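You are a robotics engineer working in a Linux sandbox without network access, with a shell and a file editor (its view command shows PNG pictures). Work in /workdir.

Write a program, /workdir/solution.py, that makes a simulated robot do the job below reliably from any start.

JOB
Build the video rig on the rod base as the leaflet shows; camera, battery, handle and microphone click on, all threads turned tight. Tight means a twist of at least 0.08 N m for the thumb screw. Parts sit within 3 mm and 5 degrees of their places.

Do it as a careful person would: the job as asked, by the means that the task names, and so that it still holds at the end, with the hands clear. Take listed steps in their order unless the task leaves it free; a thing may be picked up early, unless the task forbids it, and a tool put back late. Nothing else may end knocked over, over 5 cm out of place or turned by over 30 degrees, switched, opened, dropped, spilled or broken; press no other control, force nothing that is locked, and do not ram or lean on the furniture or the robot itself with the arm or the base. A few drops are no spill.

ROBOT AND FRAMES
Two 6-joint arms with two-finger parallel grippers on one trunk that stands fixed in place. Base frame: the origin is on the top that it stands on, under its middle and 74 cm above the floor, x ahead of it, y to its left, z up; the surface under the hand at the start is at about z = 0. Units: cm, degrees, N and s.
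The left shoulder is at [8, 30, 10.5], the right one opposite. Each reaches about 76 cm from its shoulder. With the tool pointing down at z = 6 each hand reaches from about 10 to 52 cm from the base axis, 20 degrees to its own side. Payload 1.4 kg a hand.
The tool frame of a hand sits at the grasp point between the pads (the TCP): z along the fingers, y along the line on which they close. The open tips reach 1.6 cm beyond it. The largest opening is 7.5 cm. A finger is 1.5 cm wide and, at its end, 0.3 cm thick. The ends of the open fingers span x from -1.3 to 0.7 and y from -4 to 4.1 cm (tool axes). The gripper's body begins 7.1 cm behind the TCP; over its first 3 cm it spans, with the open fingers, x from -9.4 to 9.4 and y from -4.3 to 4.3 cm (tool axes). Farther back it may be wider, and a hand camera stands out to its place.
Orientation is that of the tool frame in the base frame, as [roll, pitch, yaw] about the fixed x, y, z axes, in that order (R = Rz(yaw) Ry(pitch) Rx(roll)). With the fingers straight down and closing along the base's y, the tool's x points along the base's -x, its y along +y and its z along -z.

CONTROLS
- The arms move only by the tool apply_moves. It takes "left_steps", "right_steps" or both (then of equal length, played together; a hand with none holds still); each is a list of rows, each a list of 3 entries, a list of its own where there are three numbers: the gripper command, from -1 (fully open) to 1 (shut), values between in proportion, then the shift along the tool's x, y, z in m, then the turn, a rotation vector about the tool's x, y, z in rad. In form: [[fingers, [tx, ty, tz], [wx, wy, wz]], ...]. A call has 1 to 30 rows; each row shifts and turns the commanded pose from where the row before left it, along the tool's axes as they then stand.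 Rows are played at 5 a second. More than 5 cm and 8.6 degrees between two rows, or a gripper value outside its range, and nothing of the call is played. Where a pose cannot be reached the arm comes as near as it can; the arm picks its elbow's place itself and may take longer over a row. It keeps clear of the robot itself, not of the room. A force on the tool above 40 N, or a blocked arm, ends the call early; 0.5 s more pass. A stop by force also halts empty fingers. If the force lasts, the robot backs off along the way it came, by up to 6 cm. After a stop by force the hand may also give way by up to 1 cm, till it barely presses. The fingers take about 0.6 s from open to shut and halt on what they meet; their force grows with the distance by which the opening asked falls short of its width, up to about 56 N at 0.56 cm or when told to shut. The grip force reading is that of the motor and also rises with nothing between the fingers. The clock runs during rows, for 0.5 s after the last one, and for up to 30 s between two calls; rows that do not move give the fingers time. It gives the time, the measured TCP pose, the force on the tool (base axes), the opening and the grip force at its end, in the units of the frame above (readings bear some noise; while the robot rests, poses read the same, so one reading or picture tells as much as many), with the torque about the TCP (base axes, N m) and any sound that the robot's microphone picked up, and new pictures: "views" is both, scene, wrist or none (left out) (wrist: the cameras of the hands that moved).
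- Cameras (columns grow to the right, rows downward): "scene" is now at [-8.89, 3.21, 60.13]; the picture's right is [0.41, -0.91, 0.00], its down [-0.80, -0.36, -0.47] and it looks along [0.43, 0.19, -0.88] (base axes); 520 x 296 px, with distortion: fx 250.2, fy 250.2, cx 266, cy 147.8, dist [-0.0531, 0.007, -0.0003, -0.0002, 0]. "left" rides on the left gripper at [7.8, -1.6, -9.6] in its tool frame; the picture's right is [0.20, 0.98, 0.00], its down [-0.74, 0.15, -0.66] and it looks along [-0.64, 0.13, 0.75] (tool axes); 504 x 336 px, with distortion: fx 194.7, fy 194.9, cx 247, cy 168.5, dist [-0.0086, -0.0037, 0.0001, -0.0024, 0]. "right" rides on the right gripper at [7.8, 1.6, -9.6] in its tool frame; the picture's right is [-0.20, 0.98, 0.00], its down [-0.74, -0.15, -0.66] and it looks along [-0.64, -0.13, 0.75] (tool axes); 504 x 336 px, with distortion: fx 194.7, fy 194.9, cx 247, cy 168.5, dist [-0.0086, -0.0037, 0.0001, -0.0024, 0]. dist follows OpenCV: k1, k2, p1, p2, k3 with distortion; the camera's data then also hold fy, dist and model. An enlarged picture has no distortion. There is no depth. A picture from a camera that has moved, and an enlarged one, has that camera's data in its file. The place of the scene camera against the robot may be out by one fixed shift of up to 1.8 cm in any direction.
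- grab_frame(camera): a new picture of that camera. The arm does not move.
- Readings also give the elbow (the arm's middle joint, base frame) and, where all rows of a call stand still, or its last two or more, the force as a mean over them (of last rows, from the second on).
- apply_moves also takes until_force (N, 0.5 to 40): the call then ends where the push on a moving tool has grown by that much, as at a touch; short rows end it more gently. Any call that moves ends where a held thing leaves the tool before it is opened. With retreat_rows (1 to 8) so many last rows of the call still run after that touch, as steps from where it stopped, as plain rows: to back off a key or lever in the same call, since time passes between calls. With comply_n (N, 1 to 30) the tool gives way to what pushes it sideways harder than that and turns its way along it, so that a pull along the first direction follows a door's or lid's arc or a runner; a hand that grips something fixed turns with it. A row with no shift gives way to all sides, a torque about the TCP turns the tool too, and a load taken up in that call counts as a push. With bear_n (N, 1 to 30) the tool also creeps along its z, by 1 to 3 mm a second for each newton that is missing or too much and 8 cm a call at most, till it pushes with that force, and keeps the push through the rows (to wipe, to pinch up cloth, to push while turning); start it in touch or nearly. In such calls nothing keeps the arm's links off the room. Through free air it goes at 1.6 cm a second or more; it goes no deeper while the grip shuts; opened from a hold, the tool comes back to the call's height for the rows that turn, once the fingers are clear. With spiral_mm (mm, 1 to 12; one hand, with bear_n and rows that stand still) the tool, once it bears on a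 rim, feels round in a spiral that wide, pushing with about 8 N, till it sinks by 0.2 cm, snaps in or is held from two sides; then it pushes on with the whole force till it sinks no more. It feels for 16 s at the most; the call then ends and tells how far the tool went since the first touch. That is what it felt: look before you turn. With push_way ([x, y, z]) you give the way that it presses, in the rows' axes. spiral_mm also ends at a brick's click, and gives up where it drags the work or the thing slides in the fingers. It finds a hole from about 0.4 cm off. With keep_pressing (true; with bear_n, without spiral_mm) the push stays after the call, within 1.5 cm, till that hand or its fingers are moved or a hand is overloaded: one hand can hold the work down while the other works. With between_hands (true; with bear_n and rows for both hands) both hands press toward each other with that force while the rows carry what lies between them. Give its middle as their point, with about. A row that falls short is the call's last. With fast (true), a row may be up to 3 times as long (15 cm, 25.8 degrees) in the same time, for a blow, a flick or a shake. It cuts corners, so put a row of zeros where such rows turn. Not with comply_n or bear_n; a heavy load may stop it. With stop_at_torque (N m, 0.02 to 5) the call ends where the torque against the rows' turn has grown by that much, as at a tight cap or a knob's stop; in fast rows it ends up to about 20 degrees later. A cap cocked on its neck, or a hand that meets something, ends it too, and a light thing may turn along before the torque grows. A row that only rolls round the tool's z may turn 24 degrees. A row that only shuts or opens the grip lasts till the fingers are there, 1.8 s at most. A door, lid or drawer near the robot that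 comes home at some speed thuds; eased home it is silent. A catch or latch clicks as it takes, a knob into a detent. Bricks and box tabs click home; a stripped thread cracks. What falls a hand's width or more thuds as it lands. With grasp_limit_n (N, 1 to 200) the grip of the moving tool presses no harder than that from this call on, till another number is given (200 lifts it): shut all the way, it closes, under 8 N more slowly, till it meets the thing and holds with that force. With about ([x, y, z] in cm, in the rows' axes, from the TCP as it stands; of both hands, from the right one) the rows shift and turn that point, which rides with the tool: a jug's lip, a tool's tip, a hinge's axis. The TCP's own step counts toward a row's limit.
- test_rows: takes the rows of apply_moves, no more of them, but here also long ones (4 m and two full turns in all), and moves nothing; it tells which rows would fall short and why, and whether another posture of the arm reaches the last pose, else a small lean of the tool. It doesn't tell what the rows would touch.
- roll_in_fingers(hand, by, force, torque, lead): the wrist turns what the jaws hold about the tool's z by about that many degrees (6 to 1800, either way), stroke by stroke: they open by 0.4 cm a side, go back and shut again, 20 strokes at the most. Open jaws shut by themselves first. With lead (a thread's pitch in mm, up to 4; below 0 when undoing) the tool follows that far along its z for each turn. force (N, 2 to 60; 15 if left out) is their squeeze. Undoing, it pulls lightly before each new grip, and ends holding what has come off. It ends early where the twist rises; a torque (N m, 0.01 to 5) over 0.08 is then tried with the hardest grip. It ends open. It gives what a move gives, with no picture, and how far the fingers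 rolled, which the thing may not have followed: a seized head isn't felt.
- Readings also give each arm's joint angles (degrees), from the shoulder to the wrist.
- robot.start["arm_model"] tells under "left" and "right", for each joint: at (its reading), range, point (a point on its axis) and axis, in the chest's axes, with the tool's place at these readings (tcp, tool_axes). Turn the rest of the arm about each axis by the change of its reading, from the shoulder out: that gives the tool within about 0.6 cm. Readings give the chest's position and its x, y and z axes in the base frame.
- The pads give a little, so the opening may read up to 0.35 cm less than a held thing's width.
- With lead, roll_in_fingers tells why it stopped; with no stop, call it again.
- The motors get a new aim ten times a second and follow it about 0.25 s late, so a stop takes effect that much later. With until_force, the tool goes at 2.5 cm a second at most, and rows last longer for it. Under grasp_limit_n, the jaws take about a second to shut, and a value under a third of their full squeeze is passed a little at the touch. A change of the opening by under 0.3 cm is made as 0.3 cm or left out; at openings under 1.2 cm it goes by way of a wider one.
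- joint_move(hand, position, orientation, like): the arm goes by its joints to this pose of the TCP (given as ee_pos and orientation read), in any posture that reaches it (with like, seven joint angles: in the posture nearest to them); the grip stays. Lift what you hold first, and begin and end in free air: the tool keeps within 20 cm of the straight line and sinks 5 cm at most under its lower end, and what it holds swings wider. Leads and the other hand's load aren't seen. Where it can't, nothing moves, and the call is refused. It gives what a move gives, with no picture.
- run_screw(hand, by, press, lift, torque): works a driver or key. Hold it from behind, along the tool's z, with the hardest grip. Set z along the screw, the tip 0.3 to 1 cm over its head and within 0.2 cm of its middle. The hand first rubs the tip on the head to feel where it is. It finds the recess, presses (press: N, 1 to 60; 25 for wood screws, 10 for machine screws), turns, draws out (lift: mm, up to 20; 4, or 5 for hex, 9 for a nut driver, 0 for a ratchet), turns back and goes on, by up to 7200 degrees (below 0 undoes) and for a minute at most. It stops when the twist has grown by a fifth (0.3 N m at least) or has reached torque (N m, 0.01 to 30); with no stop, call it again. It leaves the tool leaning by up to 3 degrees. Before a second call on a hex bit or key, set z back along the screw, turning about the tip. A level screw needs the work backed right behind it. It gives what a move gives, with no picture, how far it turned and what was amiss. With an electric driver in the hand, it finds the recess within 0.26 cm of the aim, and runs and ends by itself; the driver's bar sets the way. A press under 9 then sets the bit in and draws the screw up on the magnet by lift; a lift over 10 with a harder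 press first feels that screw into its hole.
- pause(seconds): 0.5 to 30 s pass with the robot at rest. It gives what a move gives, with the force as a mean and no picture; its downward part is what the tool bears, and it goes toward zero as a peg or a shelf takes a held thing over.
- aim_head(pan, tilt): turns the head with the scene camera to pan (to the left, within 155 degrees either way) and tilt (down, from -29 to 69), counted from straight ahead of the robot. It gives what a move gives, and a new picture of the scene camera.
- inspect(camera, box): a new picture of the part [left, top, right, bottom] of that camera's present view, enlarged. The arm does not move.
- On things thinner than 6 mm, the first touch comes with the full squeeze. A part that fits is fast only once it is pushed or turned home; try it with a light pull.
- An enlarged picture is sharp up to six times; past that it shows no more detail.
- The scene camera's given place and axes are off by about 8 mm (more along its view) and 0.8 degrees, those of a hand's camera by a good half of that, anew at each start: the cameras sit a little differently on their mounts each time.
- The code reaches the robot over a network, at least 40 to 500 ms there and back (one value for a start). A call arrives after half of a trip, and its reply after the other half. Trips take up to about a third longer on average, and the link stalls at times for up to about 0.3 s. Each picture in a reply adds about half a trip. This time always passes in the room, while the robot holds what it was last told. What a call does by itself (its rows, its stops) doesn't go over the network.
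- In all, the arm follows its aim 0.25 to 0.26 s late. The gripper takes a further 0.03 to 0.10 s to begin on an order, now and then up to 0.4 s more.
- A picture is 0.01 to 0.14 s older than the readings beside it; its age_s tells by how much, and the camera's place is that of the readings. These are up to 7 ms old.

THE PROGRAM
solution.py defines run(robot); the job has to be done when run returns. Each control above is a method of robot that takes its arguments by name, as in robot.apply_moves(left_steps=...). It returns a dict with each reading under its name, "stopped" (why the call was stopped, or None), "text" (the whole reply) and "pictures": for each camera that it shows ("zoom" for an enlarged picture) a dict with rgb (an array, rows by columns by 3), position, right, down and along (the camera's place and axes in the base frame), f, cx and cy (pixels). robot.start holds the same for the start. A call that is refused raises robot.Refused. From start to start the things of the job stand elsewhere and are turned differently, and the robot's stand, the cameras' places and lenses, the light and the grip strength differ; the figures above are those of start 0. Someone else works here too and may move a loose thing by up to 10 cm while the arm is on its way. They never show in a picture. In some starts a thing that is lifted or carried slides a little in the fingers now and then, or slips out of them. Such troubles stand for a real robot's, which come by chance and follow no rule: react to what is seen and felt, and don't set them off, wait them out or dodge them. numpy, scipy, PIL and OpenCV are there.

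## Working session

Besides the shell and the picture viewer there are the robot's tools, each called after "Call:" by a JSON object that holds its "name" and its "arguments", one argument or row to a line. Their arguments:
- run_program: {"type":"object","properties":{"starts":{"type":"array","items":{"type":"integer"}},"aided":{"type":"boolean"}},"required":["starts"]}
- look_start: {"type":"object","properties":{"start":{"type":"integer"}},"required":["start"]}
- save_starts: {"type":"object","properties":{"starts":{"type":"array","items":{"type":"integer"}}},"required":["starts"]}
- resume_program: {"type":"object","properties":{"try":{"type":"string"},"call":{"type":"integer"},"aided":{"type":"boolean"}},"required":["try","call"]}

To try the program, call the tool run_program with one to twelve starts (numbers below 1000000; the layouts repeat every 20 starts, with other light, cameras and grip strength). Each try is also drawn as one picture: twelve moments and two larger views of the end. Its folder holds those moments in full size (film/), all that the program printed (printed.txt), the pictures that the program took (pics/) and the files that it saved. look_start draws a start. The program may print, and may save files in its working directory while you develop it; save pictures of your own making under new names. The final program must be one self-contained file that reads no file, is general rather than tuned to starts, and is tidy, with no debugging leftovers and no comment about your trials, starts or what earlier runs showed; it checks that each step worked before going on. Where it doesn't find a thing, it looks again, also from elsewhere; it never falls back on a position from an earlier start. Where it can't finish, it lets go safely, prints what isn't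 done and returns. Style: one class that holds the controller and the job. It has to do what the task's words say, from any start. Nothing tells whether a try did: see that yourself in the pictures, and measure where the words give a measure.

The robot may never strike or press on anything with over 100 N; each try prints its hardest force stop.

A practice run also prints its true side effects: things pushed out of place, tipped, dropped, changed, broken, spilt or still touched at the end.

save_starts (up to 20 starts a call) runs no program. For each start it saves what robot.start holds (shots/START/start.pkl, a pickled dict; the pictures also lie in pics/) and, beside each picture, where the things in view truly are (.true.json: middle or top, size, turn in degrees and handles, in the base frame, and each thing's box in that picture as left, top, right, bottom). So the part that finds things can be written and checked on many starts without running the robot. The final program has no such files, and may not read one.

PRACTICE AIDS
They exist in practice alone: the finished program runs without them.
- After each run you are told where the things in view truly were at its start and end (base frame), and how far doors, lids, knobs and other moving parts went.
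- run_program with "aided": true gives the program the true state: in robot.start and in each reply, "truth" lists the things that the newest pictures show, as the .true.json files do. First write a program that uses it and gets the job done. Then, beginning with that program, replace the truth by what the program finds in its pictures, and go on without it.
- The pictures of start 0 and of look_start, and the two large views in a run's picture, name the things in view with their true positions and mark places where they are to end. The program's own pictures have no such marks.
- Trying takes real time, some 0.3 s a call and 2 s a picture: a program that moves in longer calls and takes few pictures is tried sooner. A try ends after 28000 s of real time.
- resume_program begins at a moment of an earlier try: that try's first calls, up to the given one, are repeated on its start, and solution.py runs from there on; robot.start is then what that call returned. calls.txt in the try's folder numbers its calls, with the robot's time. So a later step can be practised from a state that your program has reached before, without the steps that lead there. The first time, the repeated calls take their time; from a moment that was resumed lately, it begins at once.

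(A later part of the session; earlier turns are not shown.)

```bash
cd /workdir; ls; wc -l src/*.py; ls runs | tail -8
```

```text
dev
pics
runs
shots
solution.py
src
src_045
start0
   483 src/a_geo.py
   181 src/b_arm.py
   277 src/c_parts.py
   445 src/d_belief.py
   215 src/e_move.py
   202 src/f_plan.py
   308 src/g_hands.py
   253 src/h_job.py
  2364 total
045_start2
045_start3
045_start5
045_start6
045_start7
045_start8
046_start3
046_start5
```

```bash
cd /workdir; cat src/a_geo.py
```

```text
import contextlib
import itertools
from types import SimpleNamespace

import cv2
import numpy as np
from scipy.sparse import csr_matrix
from scipy.sparse.csgraph import dijkstra
from scipy.spatial import ConvexHull
from scipy.spatial.distance import cdist
from scipy.spatial.transform import Rotation

X, Y, Z = np.eye(3)

# Brightness, redness and blueness (logarithms, with the board as the reference), then their spreads.
PALETTE = {"board": (-0.05, 0.075, -0.19, 0.25, 0.04, 0.06), "table": (0.08, 0, -0.03, 0.08, 0.03, 0.04),
           "white": (0.25, 0, 0, 0.25, 0.04, 0.06), "steel": (-0.2, 0, 0, 0.45, 0.05, 0.07),
           "foam": (-0.7, 0, 0.02, 0.25, 0.05, 0.07),
           "dark": (-1.1, 0, -0.02, 0.4, 0.07, 0.1), "black": (-1.6, 0, 0, 0.5, 0.08, 0.1),
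           "red": (-1, 1.05, -0.23, 0.5, 0.3, 0.15), "orange": (-0.5, 0.38, -0.8, 0.45, 0.12, 0.3),
           "green": (-0.8, -0.55, -0.35, 0.45, 0.2, 0.15), "blue": (-0.5, -0.41, 0.35, 0.4, 0.12, 0.12),
           "brown": (-0.7, 0.35, -0.31, 0.35, 0.08, 0.1)}
COLOURS = list(PALETTE)
LOOK_ALIKES = [("white", "steel"), ("foam", "dark", "black", "steel"), ("red", "brown"), ("orange", "brown"),
               ("brown", "red", "orange"), ("green",), ("blue",)]


# ---------------------------------------------------------------- rigid motions

def unit(v):
    return v / (np.linalg.norm(v, axis=-1, keepdims=True) + 1e-12)


def turn(axis, angle):
    """Rotation matrices about a coordinate axis (0, 1 or 2), in radians."""
    angle = np.asarray(angle, float)
    i, j = (axis + 1) % 3, (axis + 2) % 3
    out = np.zeros(angle.shape + (3, 3))
    out[..., axis, axis] = 1
    out[..., i, i] = out[..., j, j] = np.cos(angle)
    out[..., j, i] = np.sin(angle)
    out[..., i, j] = -np.sin(angle)
    return out


def frame(position=(0, 0, 0), axes=np.eye(3)):
    position, axes = np.asarray(position, float), np.asarray(axes, float)
    out = np.zeros(np.broadcast_shapes(position.shape[:-1], axes.shape[:-2]) + (4, 4))
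    out[..., :3, :3], out[..., :3, 3], out[..., 3, 3] = axes, position, 1
    return out


def inverse(pose):
    back = np.swapaxes(pose[..., :3, :3], -1, -2)
    return frame(-(back @ pose[..., :3, 3:])[..., 0], back)


def carry(pose, points):
    """Points (n, 3) taken through one pose or a stack of poses."""
    return points @ np.swapaxes(pose[..., :3, :3], -1, -2) + pose[..., None, :3, 3]


def shifted(pose, by):
    return frame(pose[..., :3, 3] + by, pose[..., :3, :3])


def from_twist(twist):
    return frame(twist[..., :3], Rotation.from_rotvec(twist[..., 3:]).as_matrix())


def to_twist(pose):
    return np.concatenate([pose[..., :3, 3], Rotation.from_matrix(pose[..., :3, :3]).as_rotvec()], -1)


def apart(a, b):
    """The distance in cm and the angle in degrees between poses."""
    cosine = (np.sum(a[..., :3, :3] * b[..., :3, :3], (-1, -2)) - 1) / 2
    return np.linalg.norm(a[..., :3, 3] - b[..., :3, 3], axis=-1), np.degrees(np.arccos(np.clip(cosine, -1, 1)))


def adjoint(pose):
    out = np.zeros((6, 6))
    out[:3, :3] = out[3:, 3:] = pose[:3, :3]
    out[:3, 3:] = np.cross(pose[:3, 3], pose[:3, :3], axis=0)
    return out


def spread(shift, degrees):
    """Covariance of a pose from standard deviations in cm and degrees."""
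    return np.diag(np.r_[np.broadcast_to(shift, 3), np.radians(np.broadcast_to(degrees, 3))] ** 2)


# ---------------------------------------------------------------- shapes

def solid(points, colour, rounding=0.0, rings=()):
    """A convex solid, grown by a rounding radius, with the rims of its holes as rings."""
    points = np.asarray(points, float)
    hull = ConvexHull(points)
    normals = hull.equations[:, :3]
    edges = []
    for face, (corners, others) in enumerate(zip(hull.simplices, hull.neighbors)):
        for k, other in enumerate(others):
            bend = normals[face] @ normals[other]
            if other > face and bend < 0.9999:
                a, b = points[np.delete(corners, k)]
                edges.append((a, b, normals[face], normals[other], bend < 0.8 and rounding < 0.3, rounding))
    for ring, normal in rings:
        edges += [(a, b, normal, normal, True, 0.0) for a, b in zip(ring, np.roll(ring, -1, 0))]
    planes = hull.equations[np.unique(hull.equations.round(4) + 0.0, axis=0, return_index=True)[1]]
    middle = (points.min(0) + points.max(0)) / 2
    return SimpleNamespace(points=points, colour=colour, rounding=rounding, edges=edges,
                           faces=points[hull.simplices], face_normals=normals,
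                           normals=planes[:, :3], offsets=rounding - planes[:, 3], middle=middle,
                           half=np.ptp(points, axis=0) / 2 + rounding,
                           radius=np.linalg.norm(points - middle, axis=1).max() + rounding)


def corners(xs, ys, zs):
    return np.array(list(itertools.product(*[np.atleast_1d(s) for s in (xs, ys, zs)])), float)


def both(half, middle=0.0):
    return middle - half, middle + half


def box(xs, ys, zs, colour, rounding=0.0, rings=()):
    inner = [(low + rounding, high - rounding) for low, high in (xs, ys, zs)]
    return solid(corners(*inner), colour, rounding, rings)


def circle(middle, radius, axis, sides=24):
    angle = (np.arange(sides) + 0.5) * 2 * np.pi / sides
    u, v = np.eye(3)[(axis + 1) % 3], np.eye(3)[(axis + 2) % 3]
    return np.asarray(middle) + 1.003 * radius * (np.outer(np.cos(angle), u) + np.outer(np.sin(angle), v))


def drum(axis, profile, colour, middle=(0, 0, 0), rings=()):
    """A solid of revolution from (place along the axis, radius) pairs."""
    points = [circle(np.array(middle) + along * np.eye(3)[axis], radius, axis) for along, radius in profile]
    return solid(np.vstack(points), colour, 0.0, rings)


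def rectangle(xs, ys, z):
    return corners(xs, ys, z)[[0, 1, 3, 2]]


def foot(half_x, ys, top, colour, depth=0.6, chamfer=0.3):
    """The chamfered plug under a part that clicks on."""
    tip = corners(both(half_x - chamfer), (ys[0] + chamfer, ys[1] - chamfer), top - depth)
    return solid(np.vstack([corners(both(half_x), ys, (top - depth + chamfer, top)), tip]), colour)


def shape(solids, step=0.25):
    """Solids joined to one rigid shape, with their edges cut into short pieces."""
    rows = []
    for owner, part in enumerate(solids):
        for a, b, left, right, crease, rounding in part.edges:
            length = np.linalg.norm(b - a)
            count = max(1, round(length / max(step, length / 60)))
            for share in (np.arange(count) + 0.5) / count:
                rows.append(np.r_[a + share * (b - a), (b - a) / length, left, right,
                                  crease, rounding, length / count, owner])
    rows = np.array(rows)
    points = np.vstack([part.points for part in solids])
    middle = (points.min(0) + points.max(0)) / 2
    return SimpleNamespace(solids=solids, points=points, middle=middle, skin=skin(solids), templates={},
                           radius=max(np.linalg.norm(s.points - middle, axis=1).max() + s.rounding for s in solids),
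                           at=rows[:, :3], along=rows[:, 3:6], left=rows[:, 6:9], right=rows[:, 9:12],
                           crease=rows[:, 12] > 0, rounding=rows[:, 13], length=rows[:, 14],
                           owner=rows[:, 15].astype(int))


def skin(solids, count=500):
    """Points spread over the surface of solids, with their normals and colours."""
    faces = np.vstack([part.faces + part.rounding * part.face_normals[:, None] for part in solids])
    normals = np.vstack([part.face_normals for part in solids])
    owner = np.concatenate([np.full(len(part.faces), k) for k, part in enumerate(solids)])
    area = np.linalg.norm(np.cross(faces[:, 1] - faces[:, 0], faces[:, 2] - faces[:, 0]), axis=1)
    weight = np.cumsum(area / np.sqrt(np.bincount(owner, area))[owner])
    face = np.searchsorted(weight, (np.arange(count) + 0.5) / count * weight[-1])
    mix = np.random.default_rng(0).dirichlet(np.ones(3), count)
    return SimpleNamespace(at=np.einsum("ij,ijk->ik", mix, faces[face]), normal=normals[face], owner=owner[face],
                           colour=np.array([COLOURS.index(part.colour) for part in solids])[owner[face]])


def facing(model, eye):
    """The surface points of a model that show well from the eye."""
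    spots = select(model.skin, np.sum(unit(eye - model.skin.at) * model.skin.normal, 1) > 0.35)
    return select(spots, ~hidden(model, eye, spots.at, spots.owner, 0.0))


def hidden(model, eye, points, owner=None, margin=-0.03):
    """Which points the model hides from the eye, all in the model's frame."""
    out = np.zeros(len(points), bool)
    rays = points - eye
    reach = np.linalg.norm(rays, axis=1)
    for index, part in enumerate(model.solids):
        to_middle = part.middle - eye
        ahead = np.clip(rays @ to_middle / reach, 0, reach)
        near = to_middle @ to_middle - 2 * ahead * (rays @ to_middle) / reach + ahead ** 2
        near = (near < (part.radius + margin) ** 2) & ~out
        if owner is not None:
            near &= owner != index
        if not near.any():
            continue
        slope = rays[near] @ part.normals.T
        slope[np.abs(slope) < 1e-9] = 1e-9
        cross = (part.offsets + margin - part.normals @ eye) / slope
        enter = np.where(slope < 0, cross, 0).max(1)
        out[near] = enter < np.where(slope > 0, cross, 1).min(1).clip(max=1)
    return out


def gaps(model, points, radii, cap):
    """The room between balls and a model, in the model's frame, up to a cap."""
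    out = np.full(len(points), float(cap))
    for part in model.solids:
        room = np.linalg.norm(np.maximum(np.abs(points - part.middle) - part.half, 0), axis=1) - radii
        near = np.flatnonzero(room < cap)
        sunk = (points[near] @ part.normals.T - part.offsets).max(1)
        out[near] = np.minimum(out[near], np.where(sunk > 0, np.maximum(room[near], sunk - radii[near]),
                                                   sunk - radii[near]))
    return out


def outline(model, eye):
    """The edge pieces of a model that show from the eye: points, directions and outward sides."""
    to_eye = eye - model.at
    left = np.einsum("ij,ij->i", to_eye, model.left) > model.rounding
    right = np.einsum("ij,ij->i", to_eye, model.right) > model.rounding
    rim = left != right
    keep = np.flatnonzero(rim | (model.crease & left))
    rim, mean = rim[keep], unit(model.left[keep] + model.right[keep])
    side = unit(np.cross(model.along[keep], to_eye[keep]))
    side *= np.where(np.einsum("ij,ij->i", side, mean) < 0, -1, 1)[:, None]
    points = model.at[keep] + model.rounding[keep, None] * np.where(rim[:, None], side, mean)
    seen = ~hidden(model, eye, points, model.owner[keep])
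    keep = keep[seen]
    return SimpleNamespace(at=points[seen], along=model.along[keep], side=side[seen], rim=rim[seen],
                           length=model.length[keep], owner=model.owner[keep])


def select(record, keep):
    return SimpleNamespace(**{key: value[keep] for key, value in vars(record).items()})


# ---------------------------------------------------------------- pictures

def make_view(picture):
    """A picture without lens distortion, with its camera's given pose."""
    rgb, f = np.asarray(picture["rgb"], np.uint8), float(picture["f"])
    centre = np.array([picture["cx"], picture["cy"]], float) - 0.5
    if picture.get("dist") is not None:
        lens = np.array([[f, 0, centre[0]], [0, picture.get("fy", f), centre[1]], [0, 0, 1]])
        plain = np.array([[f, 0, centre[0]], [0, f, centre[1]], [0, 0, 1]])
        grid = cv2.initUndistortRectifyMap(lens, np.asarray(picture["dist"], float), None, plain,
                                           rgb.shape[1::-1], cv2.CV_32FC1)
        rgb = cv2.remap(rgb, *grid, cv2.INTER_CUBIC, borderMode=cv2.BORDER_REPLICATE)
    axes = np.array([picture["right"], picture["down"], picture["along"]], float).T
    return SimpleNamespace(image=rgb.astype(np.float32), f=f, centre=centre, size=np.array(rgb.shape[1::-1]),
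                           given=frame(picture["position"], Rotation.from_matrix(axes).as_matrix()),
                           edge_maps=None, colours=None)


def project(view, points):
    return view.centre + view.f * points[..., :2] / np.maximum(points[..., 2:], 0.5)


def in_picture(view, pixels, border=3):
    return np.all((pixels > border) & (pixels < view.size - 1 - border), -1)


def edge_maps(view):
    """For eight edge directions, each pixel's distance to the nearest such edge."""
    if view.edge_maps is None:
        soft = cv2.GaussianBlur(np.log(view.image + 25), (0, 0), 1.0)
        dx, dy = (cv2.Sobel(soft, cv2.CV_32F, *order) / 8 for order in ((1, 0), (0, 1)))
        best = (dx ** 2 + dy ** 2).argmax(2)[..., None]
        dx, dy = (np.take_along_axis(d, best, 2)[..., 0] for d in (dx, dy))
        edges = cv2.Canny((dx * 1000).astype(np.int16), (dy * 1000).astype(np.int16), 22, 45, L2gradient=True) > 0
        angle = np.arctan2(dy, dx) * 8 / np.pi
        view.edge_maps = np.stack([cv2.distanceTransform(
            np.uint8(~(edges & (np.abs((angle - k + 4) % 8 - 4) < 1))), cv2.DIST_L2, 3) for k in range(8)])
    return view.edge_maps


def pieces_in_view(view, model, pose, blocked=None, most=400):
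    """Visible edge pieces of a model at a pose in the camera's frame, evenly thinned."""
    pieces = outline(model, inverse(pose)[:3, 3])
    points = carry(pose, pieces.at)
    pieces.pixel = project(view, points)
    run = project(view, points + 0.01 * pieces.along @ pose[:3, :3].T) - pieces.pixel
    out = project(view, points + 0.01 * pieces.side @ pose[:3, :3].T) - pieces.pixel
    normal = unit(run[:, ::-1] * [1, -1])
    pieces.normal = normal * np.where(np.sum(normal * out, 1) < 0, -1, 1)[:, None]
    pieces.span = np.linalg.norm(run, axis=1) * 100 * pieces.length
    pieces.depth = points[:, 2]
    pieces.shiny = pieces.rim & np.array([part.colour == "steel" for part in model.solids])[pieces.owner]
    keep = in_picture(view, pieces.pixel) & (pieces.depth > 3)
    if blocked is not None and keep.any():
        keep[keep] = ~blocked(points[keep])
    pieces = select(pieces, keep)
    if len(pieces.span):
        total = np.cumsum(pieces.span)
        marks = np.arange(total[0] / 2, total[-1], max(3, total[-1] / most))
        pieces = select(pieces, np.unique(np.searchsorted(total, marks)))
        pieces.span = np.full(len(pieces.at), total[-1] / len(pieces.at))
    return pieces


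def edge_candidates(view, pieces, reach):
    """Places and contrasts of the edges met along each piece's normal; on steel, a highlight's rim counts little."""
    steps = np.arange(-reach - 2, reach + 2.5, 1.0)
    along = pieces.normal[:, ::-1] * [1, -1]
    profile = 0
    for aside in (-2, -1, 0, 1, 2):
        at = (pieces.pixel + aside * along)[:, None] + steps[:, None] * pieces.normal[:, None]
        profile = profile + cv2.remap(view.image, at.astype(np.float32), None, cv2.INTER_LINEAR,
                                      borderMode=cv2.BORDER_REPLICATE) / 5
    change, level = profile[:, 2:] - profile[:, :-2], profile[:, 2:] + profile[:, :-2] + 50
    light = level * change.sum(2, keepdims=True) / level.sum(2, keepdims=True)
    change = np.where(pieces.shiny[:, None, None], 4 * (change - light) + np.maximum(light, 0.25 * light), change)
    slope = np.linalg.norm(change, axis=2)
    contrast = np.linalg.norm(change / level, axis=2)[:, 1:-1]
    before, here, after = slope[:, :-2], slope[:, 1:-1], slope[:, 2:]
    peak = (here > before) & (here >= after)
    place = steps[2:-2] + np.where(peak, 0.5 * (after - before) / np.maximum(2 * here - before - after, 1e-6), 0)
    return place, peak * np.clip((contrast - 0.025) / 0.15, 0, 1)


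def pixel_rates(view, pose, pieces):
    """How far each piece moves along its normal for a twist of the model in its own frame."""
    points = carry(pose, pieces.at)
    slant = np.sum(pieces.normal * points[:, :2], 1) / points[:, 2]
    rate = (np.c_[pieces.normal, -slant] * (view.f / points[:, 2:])) @ pose[:3, :3]
    return np.c_[rate, np.cross(pieces.at, rate)]


def coarse_search(view, pieces, pose, cov, rng):
    """The twist, drawn from the prior, that best lays the pieces on the picture's edges."""
    pieces = select(pieces, np.linspace(0, len(pieces.at) - 1, min(120, len(pieces.at))).astype(int))
    maps = edge_maps(view)
    kind = np.round(np.arctan2(pieces.normal[:, 1], pieces.normal[:, 0]) * 8 / np.pi).astype(int) % 8
    values, vectors = np.linalg.eigh(cov)
    root = vectors * np.sqrt(values.clip(0))
    rates = pixel_rates(view, pose, pieces) @ root
    width = np.sqrt(np.mean(np.sum(rates ** 2, 1)))
    draws = np.vstack([np.zeros(6), 1.3 * rng.standard_normal((1500, 6))])
    for scale in (0.35, 0.22, 0.13, 0.08, 0.05):
        pixels = project(view, carry(pose @ from_twist(draws @ root.T), pieces.at))
        column, row = np.moveaxis(np.clip(pixels + 0.5, 0, view.size - 1).astype(int), -1, 0)
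        blur = max(1.5, scale * width)
        score = np.mean(1 / (1 + (maps[kind, row, column] / blur) ** 2), 1) - 0.004 * np.sum(draws ** 2, 1)
        best = draws[np.argsort(-score)[:25]]
        draws = np.vstack([best, np.repeat(best, 24, 0) + 1.3 * scale * rng.standard_normal((600, 6))])
    return root @ best[0]


def track(view, model, pose, cov, rng, blocked=None):
    """Fit a model to a picture from a prior pose in the camera's frame, with random draws around it if rng is given.

    Gives the pose, the picture's information about it, and the share of edges that were found.
    """
    pieces = pieces_in_view(view, model, pose, blocked)
    if len(pieces.at) < 12:
        return None
    rates = pixel_rates(view, pose, pieces)
    width = np.sqrt(np.mean(np.sum(rates @ cov * rates, 1)))
    twist = coarse_search(view, pieces, pose, cov, rng) if rng and width > 2.5 else np.zeros(6)
    prior = np.linalg.inv(cov + 1e-10 * np.eye(6))
    for blurs in ((np.clip(0.25 * width, 3, 6), 3, 2.2), (2.2, 1.5, 1.1), (1.1, 0.8, 0.8)):
        now = pose @ from_twist(twist)
        pieces = pieces_in_view(view, model, now, blocked)
        if len(pieces.at) < 12:
            return None
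        place, contrast = edge_candidates(view, pieces, int(2.5 * blurs[0]) + 3)
        rates = pixel_rates(view, now, pieces)
        slack = 0.02 * view.f / pieces.depth
        noise = (0.4 ** 2 + slack ** 2) * max(1.0, len(slack) / 25)
        step = np.zeros(6)
        for blur in np.repeat(blurs, 2):
            miss = place - (rates @ step)[:, None]
            chance = contrast * np.exp(-0.5 * miss ** 2 / (blur ** 2 + slack ** 2)[:, None])
            total = chance.sum(1)
            found = total / (total + 0.12)
            error = np.sum(chance * place, 1) / (total + 1e-9)
            weighted = rates.T * (found / noise)
            info, pull = weighted @ rates, weighted @ error
            step = np.linalg.solve(info + prior, pull - prior @ twist)
        twist = to_twist(from_twist(twist) @ from_twist(step))
    return SimpleNamespace(pose=pose @ from_twist(twist), twist=twist, info=info, pull=pull - info @ step,
                           share=float(np.mean(found) / 0.85), count=len(found),
                           support=float(np.sum((found - 0.4) * pieces.span * np.where(pieces.rim, 1, 0.3))),
                           surprise=float(twist @ prior @ twist), pieces=pieces, found=found)


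def colour_maps(view):
    """For each colour of the palette, how well each pixel matches it."""
    if view.colours is None:
        level = np.log(cv2.GaussianBlur(view.image, (0, 0), 0.7) / view.board + 0.06) - np.log(1.06)
        level = np.stack([level.mean(2), level[..., 0] - level[..., 1] + 0.075, level[..., 2] - level[..., 1] - 0.19])
        table = np.float32(list(PALETTE.values()))[..., None, None]
        near = np.stack([(1 + np.sum(((level - row[:3]) / row[3:]) ** 2, 0) / 6) ** -3 for row in table])
        behind = near[0] + 0.04 + np.multiply.outer(np.float32([2 * (name != "white") for name in PALETTE]), near[1])
        view.colours = np.ascontiguousarray(near / (near + behind), np.float32)
    return view.colours


def look_up(view, maps, kinds, points):
    column, row = np.moveaxis(np.clip(project(view, points) + 0.5, 0, view.size - 1).astype(int), -1, 0)
    return maps[kinds, row, column]


def colour_match(view, model, pose, blocked=None):
    """How well the picture shows the model's colours at a pose in the camera's frame."""
    spots = facing(model, inverse(pose)[:3, 3])
    points = carry(pose, spots.at)
    keep = in_picture(view, project(view, points))
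    if blocked is not None and keep.any():
        keep[keep] = ~blocked(points[keep])
    return float(look_up(view, colour_maps(view), spots.colour[keep], points[keep]).mean()) if keep.any() else 0.0


def thinned(record, count, weight=None):
    total = np.cumsum(np.ones(len(record.at)) if weight is None else weight)
    return select(record, np.searchsorted(total, (np.arange(count) + 0.5) / count * total[-1]))


def template(model, eye):
    """Some edge pieces and surface points that show from about this eye."""
    key = tuple(np.round(8 * unit(eye - model.middle))) + (round(2 * np.log(np.linalg.norm(eye - model.middle))),)
    if key not in model.templates:
        pieces = outline(model, eye)
        model.templates[key] = thinned(pieces, 60, pieces.length), thinned(facing(model, eye), 50)
    return model.templates[key]


def lowest(model, axes):
    return min((part.points @ axes[2]).min() - part.rounding for part in model.solids)


def guesses(view, camera, model, key, rests, spots, floor, count):
    """The best resting poses of a model whose key solid lies over one of the spots (n, 2).

    camera is the camera's pose and floor gives the height of the surface under spots.
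    """
    back, edges, colours = inverse(camera), edge_maps(view), colour_maps(view)
    anchor, found = model.solids[key].middle, []
    for down in rests:
        tipped = Rotation.align_vectors([-Z], [down])[0].as_matrix()
        places = np.c_[spots, floor(spots) + anchor @ tipped[2] - lowest(model, tipped)]
        seen = carry(back, places)
        near = cv2.dilate(colours[COLOURS.index(model.solids[key].colour)], np.ones((3, 3)),
                          iterations=max(1, int(0.3 * view.f / np.median(seen[:, 2]))))
        likely = look_up(view, near[None], 0, seen) > 0.65
        places = places[likely & in_picture(view, project(view, seen))]
        cells = np.unique(np.floor(places[:, :2] / 10), axis=0, return_inverse=True)[1].ravel()
        for cell in np.unique(cells):
            here = places[cells == cell]
            middle, seen = here.mean(0), carry(back, here)[:, None]
            blur = max(1.5, 0.25 * view.f / seen[:, 0, 2].mean())
            for yaw in np.linspace(0, 2 * np.pi, int(np.clip(7 * model.radius, 20, 48)), endpoint=False):
                axes = turn(2, yaw) @ tipped
                pieces, patches = template(model, anchor + (camera[:3, 3] - middle) @ axes)
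                into = (back[:3, :3] @ axes).T
                points = (pieces.at - anchor) @ into
                run = np.subtract(*project(view, seen.mean(0) + [points + 0.01 * pieces.along @ into, points]))
                kinds = np.round(np.arctan2(run[:, 0], -run[:, 1]) * 8 / np.pi).astype(int) % 8
                score = (np.mean(1 / (1 + (look_up(view, edges, kinds, seen + points) / blur) ** 2), 1)
                         * look_up(view, colours, patches.colour, seen + (patches.at - anchor) @ into).mean(1))
                found.append((score.max(), frame(here[score.argmax()] - axes @ anchor, axes)))
    best = []
    for score, pose in sorted(found, key=lambda entry: -entry[0]):
        if len(best) < count and all(np.linalg.norm(carry(pose, model.points) - carry(other, model.points), axis=1).max()
                                     > 0.5 * model.radius for _, other in best):
            best.append((score, pose))
    return best


def about_middle(model, pose, shift, degrees):
    """Covariance of a model's own twist from spreads along and about the world's axes at its middle."""
    change = adjoint(frame(model.middle, pose[:3, :3].T))
    return change @ spread(shift, degrees) @ change.T
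```

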